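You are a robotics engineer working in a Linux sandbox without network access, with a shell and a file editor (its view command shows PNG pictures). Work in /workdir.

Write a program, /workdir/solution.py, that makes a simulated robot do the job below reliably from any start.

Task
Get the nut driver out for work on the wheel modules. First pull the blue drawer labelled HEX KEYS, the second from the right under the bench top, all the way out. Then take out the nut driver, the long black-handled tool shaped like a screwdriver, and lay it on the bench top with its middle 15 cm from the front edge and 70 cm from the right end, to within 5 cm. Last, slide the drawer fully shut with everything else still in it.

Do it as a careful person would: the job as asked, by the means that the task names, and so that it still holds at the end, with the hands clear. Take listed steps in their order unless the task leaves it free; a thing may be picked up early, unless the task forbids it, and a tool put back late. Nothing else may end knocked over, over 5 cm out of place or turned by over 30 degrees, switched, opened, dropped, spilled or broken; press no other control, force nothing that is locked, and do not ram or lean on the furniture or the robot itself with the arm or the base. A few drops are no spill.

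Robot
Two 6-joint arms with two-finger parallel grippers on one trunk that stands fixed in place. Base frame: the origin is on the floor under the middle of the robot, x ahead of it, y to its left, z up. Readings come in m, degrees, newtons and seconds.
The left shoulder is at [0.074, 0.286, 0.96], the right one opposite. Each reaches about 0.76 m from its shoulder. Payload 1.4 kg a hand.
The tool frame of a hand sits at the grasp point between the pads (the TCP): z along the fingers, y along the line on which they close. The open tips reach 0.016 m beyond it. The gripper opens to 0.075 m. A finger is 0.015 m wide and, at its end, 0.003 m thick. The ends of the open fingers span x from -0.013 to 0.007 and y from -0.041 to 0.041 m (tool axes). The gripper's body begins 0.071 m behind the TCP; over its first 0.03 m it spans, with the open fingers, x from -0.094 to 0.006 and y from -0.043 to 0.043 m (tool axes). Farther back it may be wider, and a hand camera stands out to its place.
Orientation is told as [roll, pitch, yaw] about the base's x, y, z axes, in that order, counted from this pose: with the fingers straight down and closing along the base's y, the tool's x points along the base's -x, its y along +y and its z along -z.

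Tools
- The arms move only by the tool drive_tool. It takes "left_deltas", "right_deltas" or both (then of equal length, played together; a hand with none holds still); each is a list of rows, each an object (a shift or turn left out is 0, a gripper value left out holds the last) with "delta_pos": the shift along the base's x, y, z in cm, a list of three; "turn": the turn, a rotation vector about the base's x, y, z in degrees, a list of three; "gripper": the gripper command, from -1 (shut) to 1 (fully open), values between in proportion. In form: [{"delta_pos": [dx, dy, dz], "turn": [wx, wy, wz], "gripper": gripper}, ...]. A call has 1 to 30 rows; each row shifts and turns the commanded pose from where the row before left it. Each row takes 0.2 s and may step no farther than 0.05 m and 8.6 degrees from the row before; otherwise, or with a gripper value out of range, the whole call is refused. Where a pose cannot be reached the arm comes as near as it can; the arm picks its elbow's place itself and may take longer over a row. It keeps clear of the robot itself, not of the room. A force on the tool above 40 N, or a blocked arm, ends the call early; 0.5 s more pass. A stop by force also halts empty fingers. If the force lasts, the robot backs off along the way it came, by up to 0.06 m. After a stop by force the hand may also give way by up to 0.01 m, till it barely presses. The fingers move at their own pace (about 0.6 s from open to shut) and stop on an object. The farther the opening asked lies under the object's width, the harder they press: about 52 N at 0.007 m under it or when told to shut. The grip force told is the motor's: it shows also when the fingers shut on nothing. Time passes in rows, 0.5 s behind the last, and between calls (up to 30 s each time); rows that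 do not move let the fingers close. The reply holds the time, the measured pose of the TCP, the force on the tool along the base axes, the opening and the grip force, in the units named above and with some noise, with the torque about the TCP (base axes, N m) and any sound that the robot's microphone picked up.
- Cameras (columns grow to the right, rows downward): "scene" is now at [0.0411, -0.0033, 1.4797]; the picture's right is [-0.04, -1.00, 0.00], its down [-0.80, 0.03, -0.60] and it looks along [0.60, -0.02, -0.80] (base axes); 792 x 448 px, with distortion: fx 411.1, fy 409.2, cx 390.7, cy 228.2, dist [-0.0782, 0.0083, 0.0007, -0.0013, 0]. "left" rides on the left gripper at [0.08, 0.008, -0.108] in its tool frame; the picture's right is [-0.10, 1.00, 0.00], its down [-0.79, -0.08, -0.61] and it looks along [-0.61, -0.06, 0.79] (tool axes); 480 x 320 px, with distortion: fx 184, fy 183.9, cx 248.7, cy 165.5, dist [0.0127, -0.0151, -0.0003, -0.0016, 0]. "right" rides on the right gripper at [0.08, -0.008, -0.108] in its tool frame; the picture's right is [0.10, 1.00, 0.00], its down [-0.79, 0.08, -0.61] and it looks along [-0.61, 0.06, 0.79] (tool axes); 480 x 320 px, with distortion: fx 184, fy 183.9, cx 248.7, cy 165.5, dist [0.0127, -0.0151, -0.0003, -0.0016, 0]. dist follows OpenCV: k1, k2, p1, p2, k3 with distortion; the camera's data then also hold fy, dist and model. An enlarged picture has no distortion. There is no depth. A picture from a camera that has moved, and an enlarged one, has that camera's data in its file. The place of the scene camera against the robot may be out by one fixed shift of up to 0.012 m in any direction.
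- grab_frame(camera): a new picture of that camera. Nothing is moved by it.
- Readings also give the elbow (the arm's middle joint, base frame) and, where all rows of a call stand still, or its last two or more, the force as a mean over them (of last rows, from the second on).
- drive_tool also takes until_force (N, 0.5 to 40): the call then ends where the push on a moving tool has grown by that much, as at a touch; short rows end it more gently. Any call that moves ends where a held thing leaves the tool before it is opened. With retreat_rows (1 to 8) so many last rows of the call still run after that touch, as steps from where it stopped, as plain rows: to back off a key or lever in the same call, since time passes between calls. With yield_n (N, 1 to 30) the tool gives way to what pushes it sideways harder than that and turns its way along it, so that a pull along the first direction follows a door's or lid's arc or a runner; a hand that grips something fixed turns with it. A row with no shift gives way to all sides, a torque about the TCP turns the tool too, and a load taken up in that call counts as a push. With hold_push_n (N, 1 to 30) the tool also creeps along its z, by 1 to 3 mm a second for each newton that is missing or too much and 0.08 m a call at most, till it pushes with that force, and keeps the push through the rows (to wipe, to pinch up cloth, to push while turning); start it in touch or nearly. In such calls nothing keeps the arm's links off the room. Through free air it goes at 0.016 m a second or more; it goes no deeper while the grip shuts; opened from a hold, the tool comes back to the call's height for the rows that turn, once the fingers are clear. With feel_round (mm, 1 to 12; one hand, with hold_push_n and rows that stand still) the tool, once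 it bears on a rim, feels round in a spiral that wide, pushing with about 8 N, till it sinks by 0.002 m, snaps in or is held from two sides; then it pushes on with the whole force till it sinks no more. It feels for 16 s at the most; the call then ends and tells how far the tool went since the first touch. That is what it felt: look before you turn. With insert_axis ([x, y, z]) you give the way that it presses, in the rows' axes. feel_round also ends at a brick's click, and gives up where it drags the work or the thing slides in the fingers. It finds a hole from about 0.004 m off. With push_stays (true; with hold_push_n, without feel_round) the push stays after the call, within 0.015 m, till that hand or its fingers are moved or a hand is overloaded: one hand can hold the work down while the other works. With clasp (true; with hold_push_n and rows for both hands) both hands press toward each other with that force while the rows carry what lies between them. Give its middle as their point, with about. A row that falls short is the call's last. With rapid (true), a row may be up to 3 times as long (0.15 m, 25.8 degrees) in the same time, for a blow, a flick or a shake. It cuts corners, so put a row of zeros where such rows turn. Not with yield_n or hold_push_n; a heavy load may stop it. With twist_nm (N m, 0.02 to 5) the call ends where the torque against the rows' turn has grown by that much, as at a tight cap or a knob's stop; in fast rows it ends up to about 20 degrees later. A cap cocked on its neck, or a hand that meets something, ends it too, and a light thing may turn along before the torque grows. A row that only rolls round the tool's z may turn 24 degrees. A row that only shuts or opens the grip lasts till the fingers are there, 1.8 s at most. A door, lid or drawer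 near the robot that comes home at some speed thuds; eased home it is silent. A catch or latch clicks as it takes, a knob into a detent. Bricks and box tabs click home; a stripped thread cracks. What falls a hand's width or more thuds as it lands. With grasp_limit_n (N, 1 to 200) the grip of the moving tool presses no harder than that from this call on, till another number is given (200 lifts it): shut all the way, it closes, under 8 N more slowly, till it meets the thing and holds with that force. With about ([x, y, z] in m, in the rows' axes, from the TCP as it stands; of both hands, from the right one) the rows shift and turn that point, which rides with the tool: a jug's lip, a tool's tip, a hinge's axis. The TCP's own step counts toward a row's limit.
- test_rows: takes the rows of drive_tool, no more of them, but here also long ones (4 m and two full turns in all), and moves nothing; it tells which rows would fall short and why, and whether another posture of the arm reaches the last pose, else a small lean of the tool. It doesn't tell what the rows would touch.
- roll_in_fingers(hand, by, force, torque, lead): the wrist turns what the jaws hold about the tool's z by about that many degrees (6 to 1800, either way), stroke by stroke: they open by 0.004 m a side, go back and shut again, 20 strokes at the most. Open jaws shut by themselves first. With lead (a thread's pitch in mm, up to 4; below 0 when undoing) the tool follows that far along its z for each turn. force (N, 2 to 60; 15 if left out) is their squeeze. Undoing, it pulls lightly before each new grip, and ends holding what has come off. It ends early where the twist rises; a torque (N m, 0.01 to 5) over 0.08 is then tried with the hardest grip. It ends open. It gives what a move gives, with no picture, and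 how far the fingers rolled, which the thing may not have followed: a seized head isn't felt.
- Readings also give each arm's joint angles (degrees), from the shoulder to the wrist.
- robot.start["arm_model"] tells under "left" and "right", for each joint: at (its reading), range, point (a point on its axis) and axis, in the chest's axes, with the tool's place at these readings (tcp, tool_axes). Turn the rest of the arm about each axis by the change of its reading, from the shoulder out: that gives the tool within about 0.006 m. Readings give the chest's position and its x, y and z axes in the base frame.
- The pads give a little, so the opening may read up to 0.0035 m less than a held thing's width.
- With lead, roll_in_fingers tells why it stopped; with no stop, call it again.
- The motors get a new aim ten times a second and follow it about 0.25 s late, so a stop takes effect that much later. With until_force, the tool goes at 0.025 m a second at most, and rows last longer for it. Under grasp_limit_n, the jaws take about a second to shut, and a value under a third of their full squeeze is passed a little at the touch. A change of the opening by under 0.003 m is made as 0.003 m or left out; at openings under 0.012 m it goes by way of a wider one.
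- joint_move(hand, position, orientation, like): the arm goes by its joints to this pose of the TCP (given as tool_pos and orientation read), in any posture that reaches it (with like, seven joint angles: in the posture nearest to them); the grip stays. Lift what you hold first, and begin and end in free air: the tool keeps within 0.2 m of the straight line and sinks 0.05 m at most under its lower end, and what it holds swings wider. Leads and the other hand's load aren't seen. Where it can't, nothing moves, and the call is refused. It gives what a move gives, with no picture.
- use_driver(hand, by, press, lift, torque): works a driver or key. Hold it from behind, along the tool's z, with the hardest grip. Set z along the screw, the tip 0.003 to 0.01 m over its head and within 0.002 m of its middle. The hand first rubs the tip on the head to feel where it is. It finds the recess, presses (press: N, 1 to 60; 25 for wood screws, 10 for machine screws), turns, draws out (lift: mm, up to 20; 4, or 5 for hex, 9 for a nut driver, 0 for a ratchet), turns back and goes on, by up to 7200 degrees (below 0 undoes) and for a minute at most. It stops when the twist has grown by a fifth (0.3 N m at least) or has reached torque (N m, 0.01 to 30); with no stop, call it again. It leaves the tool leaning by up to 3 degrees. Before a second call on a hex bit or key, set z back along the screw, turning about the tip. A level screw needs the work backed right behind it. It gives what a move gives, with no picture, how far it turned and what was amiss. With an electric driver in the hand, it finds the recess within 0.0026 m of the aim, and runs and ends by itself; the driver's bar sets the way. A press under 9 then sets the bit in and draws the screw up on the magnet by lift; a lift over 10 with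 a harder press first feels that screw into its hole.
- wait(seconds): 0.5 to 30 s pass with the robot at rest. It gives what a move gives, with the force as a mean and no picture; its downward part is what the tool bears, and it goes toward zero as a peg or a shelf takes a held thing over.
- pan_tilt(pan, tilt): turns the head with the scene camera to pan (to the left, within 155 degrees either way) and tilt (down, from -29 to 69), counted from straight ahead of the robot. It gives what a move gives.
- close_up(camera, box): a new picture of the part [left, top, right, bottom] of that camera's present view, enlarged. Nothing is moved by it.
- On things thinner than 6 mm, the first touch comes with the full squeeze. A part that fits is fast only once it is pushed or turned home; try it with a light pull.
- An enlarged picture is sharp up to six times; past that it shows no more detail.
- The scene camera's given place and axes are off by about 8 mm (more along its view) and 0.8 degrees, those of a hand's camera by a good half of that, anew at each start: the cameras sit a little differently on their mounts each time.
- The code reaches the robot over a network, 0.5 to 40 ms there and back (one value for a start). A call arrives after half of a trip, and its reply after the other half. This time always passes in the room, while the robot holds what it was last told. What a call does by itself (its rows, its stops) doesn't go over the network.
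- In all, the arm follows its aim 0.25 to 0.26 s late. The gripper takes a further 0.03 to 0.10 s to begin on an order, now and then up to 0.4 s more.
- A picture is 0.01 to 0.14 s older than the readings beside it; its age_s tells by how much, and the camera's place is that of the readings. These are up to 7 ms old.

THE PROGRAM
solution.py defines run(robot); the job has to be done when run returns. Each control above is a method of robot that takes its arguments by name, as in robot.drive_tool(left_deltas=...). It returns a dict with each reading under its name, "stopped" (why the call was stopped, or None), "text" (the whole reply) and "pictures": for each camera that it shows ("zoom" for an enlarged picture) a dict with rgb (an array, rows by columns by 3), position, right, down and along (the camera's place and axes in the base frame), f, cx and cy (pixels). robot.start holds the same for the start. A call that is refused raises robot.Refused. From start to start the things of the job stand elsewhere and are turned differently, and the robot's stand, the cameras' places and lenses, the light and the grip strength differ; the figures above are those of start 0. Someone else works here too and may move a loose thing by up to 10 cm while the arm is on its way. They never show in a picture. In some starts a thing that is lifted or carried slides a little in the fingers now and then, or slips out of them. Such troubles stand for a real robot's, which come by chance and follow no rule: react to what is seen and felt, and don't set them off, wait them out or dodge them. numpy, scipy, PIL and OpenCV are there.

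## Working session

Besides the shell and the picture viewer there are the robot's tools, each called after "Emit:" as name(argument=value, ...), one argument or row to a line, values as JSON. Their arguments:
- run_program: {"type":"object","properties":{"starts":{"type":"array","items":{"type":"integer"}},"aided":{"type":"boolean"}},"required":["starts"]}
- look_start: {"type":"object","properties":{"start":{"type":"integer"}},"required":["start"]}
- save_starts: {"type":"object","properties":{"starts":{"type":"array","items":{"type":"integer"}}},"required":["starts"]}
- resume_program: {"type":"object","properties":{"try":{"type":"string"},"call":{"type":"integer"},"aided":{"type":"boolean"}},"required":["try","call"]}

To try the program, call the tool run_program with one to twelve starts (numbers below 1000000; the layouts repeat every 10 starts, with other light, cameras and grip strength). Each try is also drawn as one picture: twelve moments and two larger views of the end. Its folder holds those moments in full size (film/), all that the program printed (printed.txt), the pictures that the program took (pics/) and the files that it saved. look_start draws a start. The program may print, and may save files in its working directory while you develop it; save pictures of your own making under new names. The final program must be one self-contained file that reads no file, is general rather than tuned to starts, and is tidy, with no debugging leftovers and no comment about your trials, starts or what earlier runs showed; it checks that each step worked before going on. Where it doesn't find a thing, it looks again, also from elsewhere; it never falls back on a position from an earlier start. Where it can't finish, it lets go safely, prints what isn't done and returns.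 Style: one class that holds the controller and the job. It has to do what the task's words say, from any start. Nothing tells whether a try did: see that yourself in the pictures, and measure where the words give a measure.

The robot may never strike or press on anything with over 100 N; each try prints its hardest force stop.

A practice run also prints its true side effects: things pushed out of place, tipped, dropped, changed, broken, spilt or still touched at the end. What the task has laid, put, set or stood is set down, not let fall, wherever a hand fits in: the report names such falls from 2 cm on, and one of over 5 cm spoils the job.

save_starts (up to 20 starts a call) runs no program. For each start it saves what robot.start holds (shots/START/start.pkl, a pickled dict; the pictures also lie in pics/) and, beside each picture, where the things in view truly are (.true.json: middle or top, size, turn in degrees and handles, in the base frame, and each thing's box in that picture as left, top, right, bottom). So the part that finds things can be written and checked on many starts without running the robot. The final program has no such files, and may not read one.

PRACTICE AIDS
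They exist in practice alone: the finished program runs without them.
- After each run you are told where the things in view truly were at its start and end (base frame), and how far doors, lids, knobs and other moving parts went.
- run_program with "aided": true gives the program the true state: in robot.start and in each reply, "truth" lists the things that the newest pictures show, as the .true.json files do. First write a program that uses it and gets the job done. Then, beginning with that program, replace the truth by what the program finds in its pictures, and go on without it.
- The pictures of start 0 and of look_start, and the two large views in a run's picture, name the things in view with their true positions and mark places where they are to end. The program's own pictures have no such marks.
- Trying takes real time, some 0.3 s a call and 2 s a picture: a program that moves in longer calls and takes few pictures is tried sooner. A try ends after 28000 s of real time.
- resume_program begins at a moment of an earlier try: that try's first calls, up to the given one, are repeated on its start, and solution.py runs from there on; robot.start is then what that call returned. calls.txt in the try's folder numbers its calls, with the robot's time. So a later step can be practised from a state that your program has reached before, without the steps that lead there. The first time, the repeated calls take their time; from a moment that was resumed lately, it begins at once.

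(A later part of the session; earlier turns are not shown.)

```bash
cd /workdir; sed -n 322,620p dev/job.py
```

```text
        return points[starts][:, :2]

    def fit_edge(self, points):
        """Set the bench's axes from the line that most edge points lie on. False if there is none."""
        if len(points) < 40:
            return False
        best = np.zeros(len(points), bool)
        for a, b in itertools.combinations(points[::len(points) // 30], 2):
            if np.linalg.norm(b - a) > 0.2:
                along = self.unit(b - a)
                near = np.abs((points - a) @ [-along[1], along[0]]) < 0.012
                best = near if near.sum() > best.sum() else best
        if best.sum() < 40:
            return False
        centre = points[best].mean(0)
        inward = np.linalg.svd(points[best] - centre, full_matrices=False)[2][1]
        inward = np.append(inward * np.sign(inward @ centre), 0.0)
        self.axes = np.column_stack([inward, np.cross(UP, inward), UP])
        self.corner = inward * (inward[:2] @ centre)
        return True

    def hidden_by_arm(self, eye, point):
        sight = self.unit(point - eye)
        for hand in self.PARK:
            tool, _, places, _ = self.forward(hand, np.array([self.state[hand + "_joint angles"]]))
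            chain = np.vstack([places[0], tool])
            links = np.linspace(chain[:-1], chain[1:], 10).reshape(-1, 3)
            if np.linalg.norm(np.cross(links - eye, sight), axis=1).min() < 0.065:
                return True
        return False

    def right_end(self, picture):
        """Bench y at which the top ends on the right, or None if the picture does not show it."""
        ys = np.arange(-1.6, 0.8, 0.003)
        strip = self.grid(self.corner + self.TOP_Z * UP, self.axes[:, 1], ys,
                          self.axes[:, 0], np.arange(0.025, 0.06, 0.005))
        wood, _, seen = self.wood_and_blue(picture, strip)
        runs = np.flatnonzero(np.convolve(wood.mean(1) > 0.5, np.ones(6), "valid") == 6)
        if not len(runs) or runs[0] < 20 or not seen[runs[0] - 20:runs[0]].all():
            return None
        return None if self.hidden_by_arm(picture["position"], strip[runs[0], 0]) else ys[runs[0]]

    def find_bench(self):
        """Find the front edge and the right end of the bench top."""
        pictures = []
        for pans, right_hand in (((-15, -60), None), ((30, -100), (0.42, -0.36, 1.02)),
                                 ((-35, -75, 70), (0.36, -0.12, 1.05))):
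            if right_hand:
                self.swing("right", (np.array(right_hand), FINGERS_DOWN))
            for pan in pans:
                self.look(pan, 48)
                pictures.append(self.snap("scene"))
            if not self.fit_edge(np.vstack([self.edge_points(picture) for picture in pictures])):
                continue
            ends = [end for end in map(self.right_end, pictures[-len(pans):]) if end is not None]
            if ends:
                self.corner = self.corner + min(ends) * self.axes[:, 1]
                if right_hand:
                    self.park("right")
                return
        raise RuntimeError("the bench's front edge and right end were not found")

    # ------------------------------------------------------------------ finding the drawer's bar

    def find_bar(self, picture, guess, along_range, across_range):
        """The middle of the bright bar near the guess, at the guess's distance from the camera."""
        cell, along = 0.002, self.axes[:, 1]
        across = self.unit(np.cross(along, guess - picture["position"]))
        alongs = np.arange(-along_range - 0.12, along_range + 0.12, cell)
        acrosses = np.arange(-across_range - 0.02, across_range + 0.02, cell)
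        offsets = np.abs(np.arange(-55, 56) * cell)
        bar, beyond = offsets < self.BAR_LENGTH / 2, offsets > self.BAR_LENGTH / 2 + 0.012
        template = (bar / bar.sum() - beyond / beyond.sum())[:, None]
        best_score, best = 0.15, None
        for slope in np.arange(-0.12, 0.121, 0.02):
            points = self.grid(guess, along + slope * across, alongs, across, acrosses)
            colours, seen = self.sample(picture, points, 1.2)
            white = colours.min(2)
            flanks = [np.maximum(np.roll(white, k, 1), np.roll(white, -k, 1)) for k in (3, 5)]
            ridge = np.clip(white - np.minimum(*flanks), 0.0, 0.5) * seen
            scores = cv2.filter2D(ridge, -1, template)[60:-60, 10:-10]
            i, j = np.unravel_index(np.argmax(scores), scores.shape)
            if scores[i, j] > best_score:
                best_score, best = scores[i, j], points[i + 60, j + 10]
        return best

    def bar_from_above(self, guess, along_range, depth_range):
        """The bar as the head sees it, at the bar's known height; None if it is not seen."""
        for radius in (0.14, 0.3):
            picture = self.close_look(guess, max(along_range, depth_range) + radius)
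            spot = self.find_bar(picture, guess, along_range, depth_range)
            if spot is not None:
                eye = picture["position"]
                return eye + (spot - eye) * (self.BAR_Z - eye[2]) / (spot[2] - eye[2])
        return None

    def find_drawer(self):
        """Find the bar of the second drawer from the right."""
        guess = self.to_base((self.BAR_X, self.BAR_Y, self.BAR_Z))
        for depth_range in (0.03, 0.06):
            seen = self.bar_from_above(guess, 0.3 * self.DRAWER_WIDTH, depth_range)
            if seen is not None:
                self.correct_eye_height(self.BAR_Y / self.to_bench(seen)[1])
                self.shut_bar = self.bar = self.bar_from_above(seen, 0.05, 0.05)
            if self.bar is not None:
                return
        raise RuntimeError("the drawer's handle was not found")

    def correct_eye_height(self, scale):
        """Take the head camera to sit so much higher or lower that what it saw grows by this scale."""
        eye = self.robot.start["pictures"]["scene"]["position"]
        growth = np.clip(scale - 1.0, -0.06, 0.06)
        self.eye_error = self.eye_error + growth * (eye[2] - self.DRAWER_RIM_Z) * UP
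        self.corner = self.corner * (1.0 + growth)

    # ------------------------------------------------------------------ working the drawer

    def drawn_out(self, bar):
        return (self.shut_bar - bar) @ self.axes[:, 0]

    def bar_pose(self, bar, grip=None):
        """The left hand's pose on the bar: nearly level when shut, steep when the drawer is out."""
        side, lean, shut_pitch = grip or self.bar_grip
        share = np.clip(self.drawn_out(bar) / self.DRAWER_STROKE, 0.0, 1.0)
        pitch = shut_pitch + share * (self.OPEN_PITCH - shut_pitch)
        level = np.column_stack([(0, -side, 0), (0, 0, -side), (1, 0, 0)])
        frame = self.axes @ self.turn((0, 1, 0), pitch) @ self.turn(UP, lean) @ level
        aside = self.BAR_ASIDE * side * self.axes[:, 1]
        return bar + aside + self.SAG * UP + self.BAR_IN_GRIP * frame[:, 2], frame

    def bar_in_hand(self):
        position, frame = self.pose("left")
        aside = self.BAR_ASIDE * self.bar_grip[0] * self.axes[:, 1]
        return position - aside - self.SAG * UP - self.BAR_IN_GRIP * frame[:, 2]

    def choose_bar_grip(self):
        """Choose the hand's side, lean and pitch that leave the joints most room over the stroke."""
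        grips = list(itertools.product((-1, 1), (0, 10), (20, 30)))
        stations = [self.shut_bar - out * self.axes[:, 0] for out in (0.0, 0.1, 0.2, 0.3, 0.43)]
        poses = []
        for grip in grips:
            poses += [self.bar_pose(bar, grip) for bar in stations]
            position, frame = poses[-len(stations)]
            poses.append((position - 0.09 * frame[:, 2], frame))
        spare = self.solve("left", poses)[1].reshape(len(grips), -1).min(1)
        merit = np.minimum(spare, 20.0) - [0.4 * abs(lean) + 0.1 * pitch for _, lean, pitch in grips]
        self.bar_grip = grips[int(np.argmax(merit))]

    def holds_bar(self):
        return 0.007 < self.gap("left") < 0.017

    def stand_off_bar(self, pose, gap):
        """Bring the hand, opened to the gap, from above to a place short of this pose."""
        position, frame = pose
        standoff = position - 0.085 * frame[:, 2]
        above = np.append(standoff[:2] - 0.03 * frame[:2, 2], 0.89)
        self.fingers("left", gap)
        return self.swing("left", self.within_reach("left", above, frame)) and self.move("left", (standoff, frame))

    def grab_bar(self):
        """Take hold of the bar, steering by the hand's camera and feeling for the drawer's face."""
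        position, frame = self.bar_pose(self.bar)
        level = self.drawn_out(self.bar) < 0.1
        if not self.stand_off_bar((position, frame), 0.056 if level else 0.04):
            return False
        guess = self.bar + self.SAG * UP
        spot = self.find_bar(self.snap("left"), guess, 0.04, 0.04)
        if spot is None:
            return False
        self.steer("left", (position + spot - guess - 0.035 * frame[:, 2], frame))
        self.feel("left", frame[:, 2], 0.07 if level else 0.036, least_bend=self.ELBOW_RANGE[0])
        self.fingers("left", 0.0)
        return self.holds_bar()

    def grab_bar_again(self, pose):
        """Take hold of the bar at the pose in which the hand let go of it."""
        position, frame = pose
        if not (self.stand_off_bar(pose, 0.04) and self.steer("left", (position - 0.03 * frame[:, 2], frame))):
            return False
        self.steer("left", pose, 0.04)
        self.fingers("left", 0.0)
        return self.holds_bar()

    def leave_bar(self):
        """Let go of the bar and park. The pose in which the hand held it, or None."""
        self.relax("left")
        held = self.pose("left") if self.holds_bar() else None
        self.fingers("left", 0.04)
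        self.shift("left", -0.06 * self.aim["left"][1][:, 2] + 0.005 * UP)
        self.park("left")
        return held

    def slide_drawer(self, way, distance):
        """Slide the held drawer by about the distance and ease it against its stop."""
        first = self.bar_in_hand()
        start = self.aim["left"]
        end = self.bar_pose(first + max(distance - 0.02, 0.0) * way)
        if not self.follow("left", lambda share: self.blend(start, end, share), 0.1) or not self.holds_bar():
            return False
        left_over = distance - 0.006 - (self.bar_in_hand() - first) @ way
        if left_over > 0.003:
            self.shift("left", left_over * way, 0.03)
        return self.feel("left", way, 0.05, 0.002) and self.holds_bar()

    def see_drawer(self, out):
        """Look how far the drawer is out, expecting about this far."""
        guess = self.shut_bar - out * self.axes[:, 0]
        seen = self.bar_from_above(guess, 0.04, 0.05)
        if seen is None:
            seen = self.bar_from_above(self.shut_bar - self.DRAWER_STROKE / 2 * self.axes[:, 0], 0.04, 0.22)
        if seen is None:
            raise RuntimeError("the drawer's handle was lost from sight")
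        return seen

    def open_drawer(self):
        for _ in range(4):
            at_stop = self.grab_bar() and self.slide_drawer(
                -self.axes[:, 0], self.DRAWER_STROKE - self.drawn_out(self.bar))
            self.last_hold = self.leave_bar()
            self.bar = self.see_drawer(self.DRAWER_STROKE)
            if at_stop and self.drawn_out(self.bar) > self.DRAWER_STROKE - 0.025:
                return
        raise RuntimeError("the drawer could not be pulled all the way out")

    def shut_drawer(self):
        left_at, self.bar = self.bar, self.see_drawer(self.DRAWER_STROKE)
        unmoved = self.last_hold is not None and np.linalg.norm(self.bar - left_at) < 0.006
        for attempt in range(4):
            holding = self.grab_bar_again(self.last_hold) if unmoved and not attempt else self.grab_bar()
            at_stop = holding and self.slide_drawer(self.axes[:, 0], self.drawn_out(self.bar))
            self.leave_bar()
            self.bar = self.see_drawer(0.0)
            if at_stop and self.drawn_out(self.bar) < 0.005:
                return
        raise RuntimeError("the drawer could not be shut")

    # ------------------------------------------------------------------ finding the nut driver

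    def survey_surface(self, picture, centre, half_x, half_y):
        """A view from above at the centre's height: its points, black plastic, and all that is not wood."""
        xs, ys = np.arange(-half_x, half_x, 0.002), np.arange(-half_y, half_y, 0.002)
        points = self.grid(centre, self.axes[:, 0], xs, self.axes[:, 1], ys)
        colours, seen = self.sample(picture, points)
        tint, light = colours[..., 0] - colours[..., 2], colours.mean(2)
        wood = seen & (tint > 0.4)
        if wood.sum() < 500:
            return points, np.zeros(seen.shape, bool), np.ones(seen.shape, bool)
        greyness = np.median(tint[wood]) - tint
        black = seen & (greyness > 0.22) & (light < np.median(light[wood]) - 0.4)
        local = cv2.medianBlur(np.uint8(np.clip(light * 45, 0, 255)), 21) / 45.0
        return points, black, seen & ((np.abs(greyness) > 0.25) | (np.abs(light - local) > 0.25))

    def handle_candidates(self, black):
        """(score, row, column, angle) of the places shaped most like the handle, best first."""
        rows, columns = np.mgrid[-38:39, -38:39] * 0.002
        best, angles = np.zeros(black.shape, np.float32), np.zeros(black.shape)
        for angle in np.radians(np.arange(0, 180, 5)):
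            along = np.abs(rows * np.cos(angle) + columns * np.sin(angle))
            across = np.abs(columns * np.cos(angle) - rows * np.sin(angle))
            body = (along < 0.05) & (across < 0.011)
            rim = (along < 0.072) & (across < 0.028) & ((along > 0.06) | (across > 0.02))
            score = cv2.filter2D(black.astype(np.float32), -1, body / body.sum() - rim / rim.sum())
            angles[score > best] = angle
            best = np.maximum(best, score)
        found = []
        while best.max() > 0.5 and len(found) < 5:
            row, column = np.unravel_index(np.argmax(best), best.shape)
            found.append((best[row, column], row, column, angles[row, column]))
            cv2.circle(best, (int(column), int(row)), 20, 0.0, -1)
        return found

    def fit_handle(self, points, black, row, column, angle):
        """The middle and the axis of the black handle that lies near this cell and angle."""
        body = points[cv2.morphologyEx(np.uint8(black), cv2.MORPH_OPEN, np.ones((5, 5), np.uint8)) > 0]
        middle, axis = points[row, column], self.axes @ (np.cos(angle), np.sin(angle), 0.0)
        for _ in range(3):
            along, across = (body - middle) @ axis, (body - middle) @ np.cross(UP, axis)
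            own = body[(np.abs(along) < 0.064) & (np.abs(across) < 0.02)]
            if len(own) < 100:
                break
            middle = own.mean(0)
            axis = np.linalg.svd(own - middle, full_matrices=False)[2][0]
            middle = middle + axis * np.percentile((own - middle) @ axis, (2, 98)).mean()
        return middle, axis

    def shaft_evidence(self, points, other, middle, axis):
        """How much of a thin shaft shows beyond the handle in this direction (up to 1)."""
        best = 0.0
        for swerve in range(-6, 7, 2):
            along = self.turn(UP, swerve) @ axis
            strip = self.grid(middle, along, np.arange(0.07, self.TIP - 0.01, 0.002),
                              np.cross(UP, along), np.array([-0.016, -0.003, 0.0, 0.003, 0.016]))
            cells = np.float32((strip - points[0, 0]) @ self.axes[:, 1::-1] / 0.002)
            marks = cv2.remap(np.uint8(other), cells, None, cv2.INTER_NEAREST)
            best = max(best, marks[:, 1:4].max(1).mean() - marks[:, ::4].min(1).mean())
        return best

    def look_from_hand(self, point):
        """A picture of the point from the right hand's camera, held well above it."""
```

```bash
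cd /workdir; ls runs; grep -n "" runs/013_start4/log.txt | tail -60 | cut -c1-220
```

```text
002_start1
003_start0
004_start0
005_start0
005_start1
005_start2
006_start0
006_start2
007_start0
007_start2
008_start0
009_start0
010_start0
010_start1
010_start2
011_start1
012_start0
013_start3
013_start4
013_start5
013_start6
013_start7
013_start8
013_start9
182:      #134 t187.4 l n12 [0.6249, -0.0264, 0.9131] [-59.9, -0.7, 54.6] F [-3.5, 0.7, -3.2] g 0.0398 q [24 49  0 77 -6 80 83]
183:      #135 t193.3 l n26 [0.2186, 0.4533, 0.9999] [13.7, -11.8, -0.7] F [1.4, 0.0, 0.4] g 0.0398 q [-34 -20   0 117  66  95 -34]
184:.park(left) -> None  [#135 0.3s]
185:      truth driver [0.622, -0.325, 0.875] [[0.633, -0.392, 0.875]] 99.0 0
186:      #137 close_up {'camera': 'scene', 'box': [321, 159, 459, 297]}
187:...find_bar({pic},[ 0.644 -0.08   0.724],0.040,0.050) -> [ 0.642 -0.075  0.721]  [#137 0.2s]
188:..bar_from_above([ 0.644 -0.08   0.724],0.040,0.050) -> [ 0.639 -0.075  0.724]  [#137 0.2s]
189:.see_drawer(0.000) -> [ 0.639 -0.075  0.724]  [#137 0.2s]
190:out 0.007052185441259888
191:      #138 t195.9 l n1 [0.2184, 0.453, 0.9998] [13.6, -11.8, -0.6] F [1.1, 0.7, 0.8] g 0.056 q [-34 -20   0 117  66  95 -34]
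192:      #139 t201.6 l n25 [0.5719, 0.0095, 0.8703] [-66.2, -3.3, 54.6] F [-3.3, 2.1, 2.8] g 0.056 q [ 22  44   0 106 -36  79  82]
193:      #140 t203.6 l n7 [0.5969, -0.0068, 0.7458] [-66.3, -3.2, 54.2] F [-4.1, 2.8, 5.0] g 0.056 q [ 23  69   0  91 -46  80  82]
194:      truth driver [0.622, -0.325, 0.875] [[0.633, -0.392, 0.875]] 99.0 0
195:      #141 grab_frame {'camera': 'left'}
196:..find_bar({pic},[ 0.639 -0.075  0.736],0.040,0.040) -> [ 0.638 -0.066  0.707]  [#141 0.1s]
197:      #142 t205.5 l n6 [0.6407, -0.0325, 0.7191] [-67.5, -3.3, 54.0] F [-7.9, 3.5, 5.9] g 0.056 q [ 24  82   0  68 -37  80  82]
198:      #143 t206.5 l n2 [0.643, -0.034, 0.7194] [-67.6, -3.4, 54.0] F [-3.9, 3.5, 3.6] g 0.056 q [ 24  83   0  67 -37  80  82]
199:      #144 t207.4 l n2 [0.6447, -0.0359, 0.7173] [-67.5, -3.3, 53.9] F [-6.3, 3.9, 3.4] g 0.056 q [ 24  83   0  65 -36  80  82]
200:      #145 t208.4 l n2 [0.6475, -0.0373, 0.7168] [-67.5, -3.3, 53.9] F [-4.4, 2.4, 3.8] g 0.056 q [ 24  84   0  64 -35  80  82]
201:      #146 t209.3 l n2 [0.6506, -0.0391, 0.7162] [-67.5, -3.4, 53.9] F [-5.6, 3.0, 4.2] g 0.056 q [ 24  85   0  62 -34  80  82]
202:      #147 t210.3 l n2 [0.6527, -0.0405, 0.7145] [-67.5, -3.4, 53.9] F [-7.7, 3.8, 4.2] g 0.056 q [ 24  86   0  60 -33  80  82]
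203:      #148 t211.2 l n2 [0.6549, -0.0418, 0.714] [-67.5, -3.4, 53.9] F [-5.6, 4.1, 4.1] g 0.056 q [ 24  86   0  59 -32  80  82]
204:      #149 t212.2 l n2 [0.657, -0.0435, 0.7134] [-67.5, -3.4, 53.9] F [-10.1, 6.3, 6.9] g 0.056 q [ 24  87   0  57 -32  80  82]
205:      #150 t213.1 l n2 [0.6593, -0.0447, 0.7123] [-67.6, -3.4, 53.9] F [-5.2, 3.1, 3.0] g 0.056 q [ 24  88   0  56 -31  80  82]
206:      #151 t214.1 l n2 [0.6616, -0.0481, 0.7113] [-67.5, -3.4, 53.9] F [-7.2, 4.4, 4.6] g 0.056 q [ 24  89   0  53 -30  80  82]
207:      #152 t215.0 l n2 [0.6642, -0.0492, 0.7101] [-67.5, -3.3, 53.9] F [-13.5, 5.6, 8.3] g 0.056 q [ 24  90   0  51 -28  80  82]
208:      #153 t216.0 l n2 [0.6671, -0.0514, 0.7087] [-67.5, -3.3, 53.9] F [-5.0, 3.1, 4.1] g 0.056 q [ 24  92   0  48 -27  80  82]
209:      #154 t216.9 l n2 [0.6698, -0.053, 0.7076] [-67.5, -3.3, 53.9] F [-6.0, 4.0, 3.8] g 0.056 q [ 24  93   0  46 -26  80  82]
210:      #155 t217.9 l n2 [0.6725, -0.0544, 0.7065] [-67.5, -3.3, 53.9] F [-6.5, 3.0, 4.0] g 0.056 q [ 24  94   0  43 -24  80  82]
211:      #156 t218.8 l n2 [0.6745, -0.0557, 0.7067] [-67.5, -3.3, 53.9] F [-5.3, 2.5, 3.2] g 0.056 q [ 24  95   0  41 -23  80  82]
212:      #157 t219.8 l n2 [0.6776, -0.0571, 0.7058] [-67.5, -3.3, 53.9] F [-2.6, 2.4, 2.4] g 0.056 q [ 24  97   0  38 -22  80  82]
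213:      #158 t220.7 l n2 [0.6805, -0.0591, 0.7051] [-67.5, -3.3, 53.9] F [0.2, 0.6, 1.0] g 0.056 q [ 24  99   0  33 -19  80  82]
214:..feel(left,[ 0.773 -0.529 -0.35 ],0.070) -> False  [#158 0.1s]
215:      #159 t221.8 l n1 [0.6805, -0.0582, 0.7025] [-67.2, -2.0, 55.1] F [-2.2, 0.0, 1.9] g 0.0116 q [ 24  99   0  34 -20  81  84]
216:.grab_bar() -> True  [#159 0.4s]
217:      #160 t222.9 l n2 [0.6806, -0.0587, 0.695] [-67.8, -1.1, 54.5] F [7.0, -3.3, 0.4] g 0.0116 q [ 24 103   0  28 -18  80  85]
218:      #161 t223.8 l n2 [0.6778, -0.0573, 0.6823] [-66.5, -0.8, 54.6] F [-1.1, 1.0, 2.3] g 0.0116 q [ 24 105   0  24 -16  80  85]
219:      #162 t225.1 l n2 [0.6788, -0.0567, 0.6759] [-66.7, -1.0, 55.4] F [4.8, -2.5, -0.8] g 0.0116 q [ 24 109   0  19 -14  81  85]
220:      #163 t226.1 l n2 [0.6901, -0.0614, 0.7081] [-70.4, -1.5, 55.2] F [-9.5, 4.7, 8.1] g 0.0116 q [ 24 107   0  18 -16  81  85]
221:      #164 t227.0 l n2 [0.6926, -0.0661, 0.7231] [-72.9, -1.4, 54.4] F [-7.6, 3.4, 7.1] g 0.0116 q [ 24 107   0  18 -17  80  85]
222:      #165 t227.8 l n2 [0.6839, -0.0625, 0.7025] [-69.9, -0.3, 53.1] F [-11.4, 7.6, 8.3] g 0.0116 q [ 24 108   0  18 -15  78  85]
223:  !! #165 left hand out of reach, approached as far as the arm can: row 1 (row 1: the arm is stretched; short by 0.003 m and 0.0 degrees) 
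224:..feel(left,[ 0.707 -0.708  0.   ],0.050,0.002) -> True  [#165 0.0s]
225:.slide_drawer([ 0.707 -0.708  0.   ],0.007) -> True  [#165 0.0s]
226:      #166 t228.5 l n1 [0.6838, -0.0625, 0.7025] [-69.8, -0.3, 53.1] F [-11.4, 7.9, 8.5] g 0.0116 q [ 24 108   0  18 -15  78  85]
227:      #167 t229.5 l n1 [0.6932, -0.0653, 0.7223] [-72.6, -3.1, 54.2] F [-2.1, 1.3, 5.3] g 0.0396 q [ 24 107   0  16 -16  80  84]
228:      #168 t231.0 l n5 [0.6339, -0.028, 0.7131] [-68.3, -3.0, 54.4] F [-2.4, 0.5, 1.8] g 0.0396 q [ 24  82   0  71 -41  80  83]
229:      #169 t234.1 l n12 [0.6342, -0.0276, 0.9222] [-66.5, -2.6, 54.3] F [-0.9, 0.5, -2.6] g 0.0396 q [ 23  50   0  80 -16  80  83]
230:      #170 t239.9 l n26 [0.2209, 0.4524, 1.0021] [13.8, -13.8, -3.5] F [2.8, -0.1, 1.7] g 0.0396 q [-35 -21   0 118  65  93 -37]
231:.park(left) -> None  [#170 0.2s]
232:      truth driver [0.622, -0.325, 0.875] [[0.633, -0.392, 0.875]] 99.0 0
233:      #172 close_up {'camera': 'scene', 'box': [321, 159, 459, 297]}
234:...find_bar({pic},[ 0.644 -0.08   0.724],0.040,0.050) -> [ 0.644 -0.078  0.723]  [#172 0.1s]
235:..bar_from_above([ 0.644 -0.08   0.724],0.040,0.050) -> [ 0.643 -0.078  0.724]  [#172 0.2s]
236:.see_drawer(0.000) -> [ 0.643 -0.078  0.724]  [#172 0.2s]
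237:out 0.0023573356415362563
238:shut_drawer() -> None  [#172 2.0s]
239:      truth driver [0.622, -0.325, 0.875] [[0.633, -0.392, 0.875]] 99.0 0
240:      #174 close_up {'camera': 'scene', 'box': [238, 75, 543, 380]}
241:find_driver([ 0.623 -0.335  0.875],0.200,0.300,False) -> ([ 0.641 -0.389  0.875],[-0.266  0.964  0.   ])  [#174 0.8s]
```

```bash
cd /workdir; sed -n 296,324p dev/job.py; grep -n "" runs/013_start4/log.txt | sed -n '1,70p;150,182p' | cut -c1-200
```

```text
        """Turn the head to a point and enlarge what lies within the radius of it."""
        eye = self.robot.start["pictures"]["scene"]
        ahead = point - eye["position"]
        self.look(np.degrees(np.arctan2(point[1], point[0])),
                  np.degrees(np.arctan2(-ahead[2], np.hypot(*ahead[:2]))))
        height, width = eye["rgb"].shape[:2]
        half = eye["f"] * radius / np.linalg.norm(ahead)
        box = np.clip([eye["cx"] - half, eye["cy"] - half, eye["cx"] + half, eye["cy"] + half],
                      0, [width, height, width, height])
        picture = self.robot.close_up(camera="scene", box=[int(edge) for edge in box])["pictures"]["zoom"]
        return {**picture, "position": picture["position"] + self.eye_error}

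    # ------------------------------------------------------------------ finding the bench

    def edge_points(self, picture):
        """Points where the wooden top begins behind the blue drawers."""
        bearings = np.radians(np.arange(-150.0, 150.0, 0.5))
        rays = np.stack([np.cos(bearings), np.sin(bearings), 0 * bearings], 1)
        foot = np.append(picture["position"][:2], self.TOP_UNDER_Z)
        points = foot + rays[:, None] * np.arange(0.2, 1.7, 0.003)[None, :, None]
        wood, blue, _ = self.wood_and_blue(picture, points)
        wood_sum, blue_sum = np.cumsum(wood, 1), np.cumsum(blue, 1)
        starts = np.zeros_like(wood)
        starts[:, 20:-25] = (wood[:, 20:-25] & ~wood[:, 19:-26]
                             & (wood_sum[:, 45:] - wood_sum[:, 20:-25] > 22)
                             & (blue_sum[:, 20:-25] - blue_sum[:, :-45] > 5))
        return points[starts][:, :2]

    def fit_edge(self, points):
1:      #1 t3.9 l n16 [0.2213, 0.4495, 1.02] [10.8, -11.1, -1.0] F [2.3, 0.0, 1.6] g 0.075 q [-34 -17   0 110  72  92 -35]
2:park(left) -> None  [#1 0.1s]
3:      #2 t5.4 r n4 [0.2506, -0.4802, 1.0194] [-10.7, -11.3, 1.3] F [1.4, -3.0, 2.4] g 0.075 q [-37  -8   0 104  70  92 -37]
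4:park(right) -> None  [#2 0.1s]
5:      #4 grab_frame {'camera': 'scene'}
6:      #6 grab_frame {'camera': 'scene'}
7:.right_end({pic}) -> None  [#6 0.0s]
8:.right_end({pic}) -> None  [#6 0.0s]
9:      #7 t11.0 r n9 [0.4528, -0.3673, 1.0208] [-1.5, -8.8, 0.2] F [-6.9, 0.6, -3.8] g 0.075 q [-9 34  0 50 87 90 -9]
10:      #9 grab_frame {'camera': 'scene'}
11:      #11 grab_frame {'camera': 'scene'}
12:.right_end({pic}) -> None  [#11 0.0s]
13:.right_end({pic}) -> -0.499  [#11 0.0s]
14:      #12 t18.8 r n9 [0.2519, -0.4793, 1.02] [-10.8, -11.3, 1.0] F [5.7, -1.2, 3.6] g 0.075 q [-36  -8   0 103  70  92 -36]
15:.park(right) -> None  [#12 0.1s]
16:find_bench() -> None  [#12 1.2s]
17:eye [0. 0. 0.] corner [ 0.022 -0.728  0.   ] yaw -45.041188115175686 goal [ 0.623 -0.34   0.875]
18:      #14 close_up {'camera': 'scene', 'box': [285, 122, 496, 333]}
19:..find_bar({pic},[ 0.645 -0.086  0.724],0.150,0.030) -> [ 0.648 -0.08   0.723]  [#14 0.2s]
20:.bar_from_above([ 0.645 -0.086  0.724],0.150,0.030) -> [ 0.647 -0.08   0.724]  [#14 0.2s]
21:      #16 close_up {'camera': 'scene', 'box': [321, 159, 459, 297]}
22:..find_bar({pic},[ 0.647 -0.08   0.724],0.050,0.050) -> [ 0.645 -0.08   0.723]  [#16 0.1s]
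23:.bar_from_above([ 0.647 -0.08   0.724],0.050,0.050) -> [ 0.644 -0.08   0.724]  [#16 0.1s]
24:find_drawer() -> None  [#16 0.3s]
25:eye [ 0.     0.    -0.004] corner [ 0.022 -0.724  0.   ] yaw -45.041188115175686 goal [ 0.623 -0.335  0.875]
26:choose_bar_grip() -> None  [#16 0.1s]
27:grip (1, 10, 20)
28:      #17 t23.3 l n1 [0.2202, 0.4497, 1.0198] [11.0, -11.3, -0.9] F [1.1, 0.4, 0.3] g 0.056 q [-35 -18   0 110  72  92 -35]
29:      #18 t29.0 l n25 [0.5825, 0.0014, 0.8922] [-69.9, -4.0, 54.7] F [-3.1, 1.0, 2.5] g 0.056 q [ 23  43   0 104 -37  80  82]
30:      #19 t30.9 l n7 [0.6055, -0.0178, 0.765] [-69.8, -3.9, 54.1] F [-3.9, 2.4, 3.7] g 0.056 q [ 24  69   0  89 -48  80  82]
31:      #20 grab_frame {'camera': 'left'}
32:..find_bar({pic},[ 0.644 -0.08   0.736],0.040,0.040) -> [ 0.639 -0.072  0.707]  [#20 0.1s]
33:      #21 t33.0 l n7 [0.64, -0.0371, 0.7216] [-71.0, -4.1, 54.2] F [-8.1, 4.9, 7.4] g 0.056 q [ 24  83   0  68 -42  80  82]
34:      #22 t34.0 l n2 [0.6429, -0.0383, 0.7216] [-71.0, -4.1, 54.2] F [-4.5, 3.1, 3.1] g 0.056 q [ 24  84   0  67 -42  80  82]
35:      #23 t34.9 l n2 [0.6455, -0.0394, 0.7198] [-71.1, -4.1, 54.2] F [-7.3, 3.0, 5.3] g 0.056 q [ 24  85   0  65 -41  80  82]
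36:      #24 t35.9 l n2 [0.6478, -0.0407, 0.7187] [-71.0, -4.1, 54.2] F [-9.3, 5.1, 8.1] g 0.056 q [ 24  86   0  64 -40  80  82]
37:      #25 t36.8 l n2 [0.6505, -0.043, 0.7176] [-71.0, -4.1, 54.2] F [-4.9, 3.2, 3.6] g 0.056 q [ 24  87   0  62 -39  80  82]
38:      #26 t37.8 l n2 [0.6528, -0.0442, 0.7164] [-71.0, -4.1, 54.2] F [-4.9, 3.4, 3.7] g 0.056 q [ 24  87   0  60 -38  80  82]
39:      #27 t38.7 l n2 [0.655, -0.0456, 0.7152] [-71.0, -4.1, 54.2] F [-7.8, 3.4, 4.7] g 0.056 q [ 24  88   0  58 -38  80  82]
40:      #28 t39.7 l n2 [0.6575, -0.0469, 0.7144] [-71.0, -4.1, 54.2] F [-9.0, 3.7, 6.5] g 0.056 q [ 24  89   0  57 -37  80  82]
41:      #29 t40.6 l n2 [0.6605, -0.0487, 0.7129] [-71.0, -4.1, 54.2] F [-10.3, 5.2, 7.8] g 0.056 q [ 24  90   0  54 -35  80  82]
42:      #30 t41.6 l n2 [0.6628, -0.0502, 0.7126] [-71.0, -4.1, 54.2] F [-6.2, 3.0, 4.2] g 0.056 q [ 24  91   0  53 -34  81  82]
43:      #31 t42.5 l n2 [0.6654, -0.0519, 0.7121] [-71.0, -4.1, 54.2] F [-7.6, 4.6, 5.1] g 0.056 q [ 24  92   0  51 -33  81  82]
44:      #32 t43.5 l n2 [0.6679, -0.0535, 0.7107] [-71.0, -4.1, 54.2] F [-6.1, 4.4, 3.5] g 0.056 q [ 24  93   0  48 -32  81  82]
45:      #33 t44.4 l n2 [0.6699, -0.0556, 0.7097] [-71.0, -4.1, 54.2] F [-6.2, 3.3, 4.1] g 0.056 q [ 25  94   0  46 -31  81  82]
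46:      #34 t45.3 l n2 [0.6726, -0.0572, 0.708] [-70.9, -4.1, 54.2] F [-7.2, 3.9, 5.2] g 0.056 q [ 25  96   0  43 -30  81  82]
47:      #35 t46.3 l n2 [0.6749, -0.0584, 0.7069] [-70.9, -4.1, 54.2] F [-6.4, 4.3, 4.2] g 0.056 q [ 25  97   0  41 -28  81  82]
48:      #36 t47.2 l n2 [0.678, -0.0599, 0.7055] [-70.9, -4.1, 54.2] F [-10.0, 4.9, 6.4] g 0.056 q [ 25  99   0  37 -26  81  82]
49:      #37 t48.2 l n2 [0.6813, -0.0615, 0.7053] [-70.9, -4.1, 54.2] F [1.4, -0.8, 0.1] g 0.056 q [ 25 101   0  32 -24  81  82]
50:..feel(left,[ 0.777 -0.532 -0.337],0.070) -> False  [#37 0.1s]
51:      #38 t49.3 l n1 [0.6812, -0.0616, 0.7038] [-70.4, -1.3, 55.3] F [1.1, -0.7, 0.5] g 0.012 q [ 25 101   0  32 -23  81  85]
52:.grab_bar() -> True  [#38 0.3s]
53:      #39 t55.9 l n30 [0.4334, 0.1816, 0.7135] [-32.9, -6.2, 51.6] F [7.6, -10.8, -5.7] g 0.012 q [  7  42   0 131 -25  78  60]
54:      #40 t59.3 l n14 [0.3969, 0.2159, 0.7142] [-33.0, -5.3, 51.3] F [8.0, -10.2, -3.9] g 0.012 q [  1  39   0 140 -29  74  55]
55:      #41 t60.2 l n2 [0.3952, 0.2177, 0.7139] [-32.9, -5.2, 51.2] F [6.6, -11.3, -5.2] g 0.012 q [  0  39   0 141 -29  74  54]
56:      #42 t61.2 l n2 [0.3935, 0.2195, 0.7143] [-32.9, -5.2, 51.2] F [6.2, -10.8, -4.4] g 0.012 q [  0  39   0 141 -29  74  54]
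57:      #43 t62.1 l n2 [0.3918, 0.2211, 0.7143] [-32.9, -5.1, 51.2] F [7.3, -9.5, -6.4] g 0.012 q [  0  38   0 141 -29  73  54]
58:      #44 t63.1 l n2 [0.391, 0.2218, 0.714] [-32.9, -5.1, 51.2] F [7.7, -10.2, -4.6] g 0.012 q [  0  38   0 142 -29  73  54]
59:      #45 t64.0 l n2 [0.3899, 0.2228, 0.7141] [-33.0, -5.1, 51.2] F [6.0, -11.8, -3.6] g 0.012 q [ -1  38   0 142 -30  73  53]
60:      #46 t65.0 l n2 [0.3875, 0.225, 0.7143] [-33.0, -5.1, 51.2] F [6.4, -11.6, -3.9] g 0.012 q [ -1  38   0 142 -30  73  53]
61:      #47 t65.9 l n2 [0.3863, 0.2261, 0.714] [-32.9, -5.0, 51.2] F [7.5, -10.4, -5.2] g 0.012 q [ -2  38   0 143 -30  73  53]
62:      #48 t66.9 l n2 [0.3847, 0.2277, 0.7141] [-32.9, -5.0, 51.2] F [6.5, -11.3, -3.6] g 0.012 q [ -2  38   0 143 -30  73  52]
63:      #49 t67.8 l n2 [0.3832, 0.229, 0.7143] [-33.0, -5.0, 51.2] F [6.9, -11.2, -2.8] g 0.012 q [ -2  38   0 143 -30  72  52]
64:      #50 t68.8 l n2 [0.3819, 0.2303, 0.7144] [-32.8, -4.9, 51.1] F [7.3, -11.9, -4.1] g 0.012 q [ -2  38   0 143 -30  72  52]
65:      #51 t69.7 l n2 [0.3804, 0.2318, 0.7143] [-32.8, -4.8, 51.1] F [6.4, -11.4, -2.8] g 0.012 q [ -3  38   0 144 -30  72  51]
66:      #52 t70.7 l n2 [0.3794, 0.2315, 0.7145] [-32.8, -4.8, 51.1] F [8.2, -14.2, -5.4] g 0.012 q [ -3  38   0 144 -30  72  51]
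67:      #53 t71.6 l n2 [0.3783, 0.2317, 0.7141] [-32.7, -4.7, 51.1] F [9.5, -14.0, -5.4] g 0.012 q [ -3  38   0 144 -30  72  51]
68:      #54 t72.5 l n2 [0.3774, 0.2317, 0.7137] [-32.7, -4.7, 51.1] F [10.2, -15.4, -7.1] g 0.012 q [ -3  38   0 144 -30  72  51]
69:      #55 t73.5 l n2 [0.3772, 0.2318, 0.7138] [-32.7, -4.7, 51.1] F [13.1, -20.1, -9.6] g 0.012 q [ -3  38   0 144 -30  72  51]
70:..feel(left,[-0.707  0.708 -0.   ],0.050,0.002) -> True  [#55 0.1s]
150:      truth driver [0.622, -0.325, 0.875] [[0.633, -0.392, 0.875]] 99.0 0
151:      #112 close_up {'camera': 'scene', 'box': [311, 148, 470, 307]}
152:...find_bar({pic},[0.361 0.203 0.724],0.040,0.050) -> [0.363 0.207 0.724]  [#112 0.2s]
153:..bar_from_above([0.361 0.203 0.724],0.040,0.050) -> [0.363 0.207 0.724]  [#112 0.2s]
154:.see_drawer(0.400) -> [0.363 0.207 0.724]  [#112 0.2s]
155:out 0.40202746696865477
156:      #113 t151.2 l n1 [0.2232, 0.4497, 1.0197] [10.8, -11.9, -1.0] F [1.1, 0.0, -0.6] g 0.0398 q [-35 -18   0 110  71  92 -35]
157:      #114 t154.7 l n14 [0.329, 0.2657, 0.8915] [-33.1, -4.6, 51.8] F [0.0, 1.5, 1.8] g 0.0398 q [-12 -11   0 143  23  68  43]
158:      #115 t156.5 l n6 [0.3448, 0.2552, 0.7898] [-33.7, -4.2, 51.4] F [0.8, 2.5, 4.0] g 0.0398 q [-10  13   0 151 -11  68  46]
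159:      #116 t158.2 l n6 [0.3625, 0.237, 0.7393] [-33.4, -3.8, 51.2] F [-2.4, 0.2, 2.6] g 0.0398 q [ -5  30   0 148 -26  70  50]
160:      #117 t160.2 l n7 [0.3808, 0.2287, 0.7146] [-33.5, -3.9, 51.1] F [-2.1, 2.0, 1.4] g 0.0398 q [ -3  38   0 144 -30  71  52]
161:      #118 t161.2 l n1 [0.3811, 0.2281, 0.7147] [-33.6, -3.8, 51.4] F [-1.1, 1.5, 1.9] g 0.0118 q [ -3  38   0 144 -30  71  52]
162:.grab_bar_again(([0.381 0.229 0.715],z[ 0.47 -0.3  -0.83])) -> True  [#118 0.2s]
163:      #119 t167.8 l n30 [0.6485, -0.0311, 0.7062] [-63.9, -1.5, 54.2] F [-15.2, 9.6, 7.4] g 0.012 q [ 23  85   0  62 -30  79  83]
164:      #120 t168.6 l n1 [0.6499, -0.0326, 0.7059] [-64.0, -1.5, 54.2] F [-15.5, 10.3, 8.8] g 0.012 q [ 23  85   0  61 -29  79  83]
165:      #121 t170.6 l n7 [0.6682, -0.05, 0.706] [-64.1, -1.5, 54.1] F [-15.1, 10.2, 6.4] g 0.012 q [ 24  92   0  46 -21  80  83]
166:      #122 t171.5 l n2 [0.6691, -0.0511, 0.7058] [-64.2, -1.5, 54.1] F [-16.1, 10.3, 8.1] g 0.012 q [ 24  92   0  45 -21  80  84]
167:      #123 t172.4 l n2 [0.6712, -0.0528, 0.7055] [-64.2, -1.5, 54.1] F [-19.2, 11.7, 9.2] g 0.012 q [ 24  93   0  42 -20  80  84]
168:      #124 t173.4 l n2 [0.673, -0.0542, 0.706] [-64.2, -1.5, 54.1] F [-11.8, 8.7, 4.7] g 0.012 q [ 24  94   0  41 -18  80  84]
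169:      #125 t174.3 l n2 [0.6744, -0.0555, 0.7057] [-64.2, -1.5, 54.0] F [-8.6, 7.8, 4.5] g 0.012 q [ 24  95   0  39 -17  80  84]
170:      #126 t175.3 l n2 [0.6753, -0.056, 0.7054] [-64.2, -1.5, 54.0] F [-14.5, 10.7, 5.8] g 0.012 q [ 24  95   0  38 -17  80  84]
171:      #127 t176.2 l n2 [0.678, -0.0581, 0.7052] [-64.2, -1.5, 54.0] F [-4.6, 5.9, 3.3] g 0.012 q [ 24  97   0  34 -15  80  84]
172:      #128 t177.2 l n2 [0.6788, -0.0587, 0.7048] [-64.2, -1.5, 54.0] F [-6.3, 6.2, 4.1] g 0.012 q [ 24  98   0  32 -14  80  84]
173:      #129 t178.1 l n2 [0.6804, -0.0605, 0.7024] [-64.0, -1.5, 54.1] F [7.4, -0.6, -4.1] g 0.012 q [ 24 100   0  28 -12  80  84]
174:      #130 t179.2 l n2 [0.6712, -0.0565, 0.6724] [-60.2, -0.9, 54.3] F [-1.4, 2.9, -1.5] g 0.012 q [ 25 105   0  22  -7  81  84]
175:  !! #130 heard: thud 
176:..feel(left,[ 0.707 -0.708  0.   ],0.050,0.002) -> True  [#130 0.0s]
177:.slide_drawer([ 0.707 -0.708  0.   ],0.402) -> True  [#130 0.1s]
178:      #131 t181.3 l n8 [0.6813, -0.0587, 0.6881] [-63.1, -1.3, 55.0] F [7.9, -4.2, 0.3] g 0.012 q [ 24 106   0  18  -7  81  84]
179:      #132 t182.3 l n1 [0.6818, -0.0589, 0.6881] [-63.4, -1.4, 55.4] F [4.0, -2.1, -1.7] g 0.04 q [ 25 106   0  18  -7  82  84]
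180:      #133 t184.3 l n5 [0.635, -0.0309, 0.7348] [-64.3, -1.6, 54.8] F [-8.1, 4.0, 5.6] g 0.0398 q [ 24  77   0  72 -33  80  84]
181:  !! #133 stopped in row 5 (left hand): the arm was blocked; the commanded pose is now the measured one | stopped
182:      #134 t187.4 l n12 [0.6249, -0.0264, 0.9131] [-59.9, -0.7, 54.6] F [-3.5, 0.7, -3.2] g 0.0398 q [24 49  0 77 -6 80 83]
```

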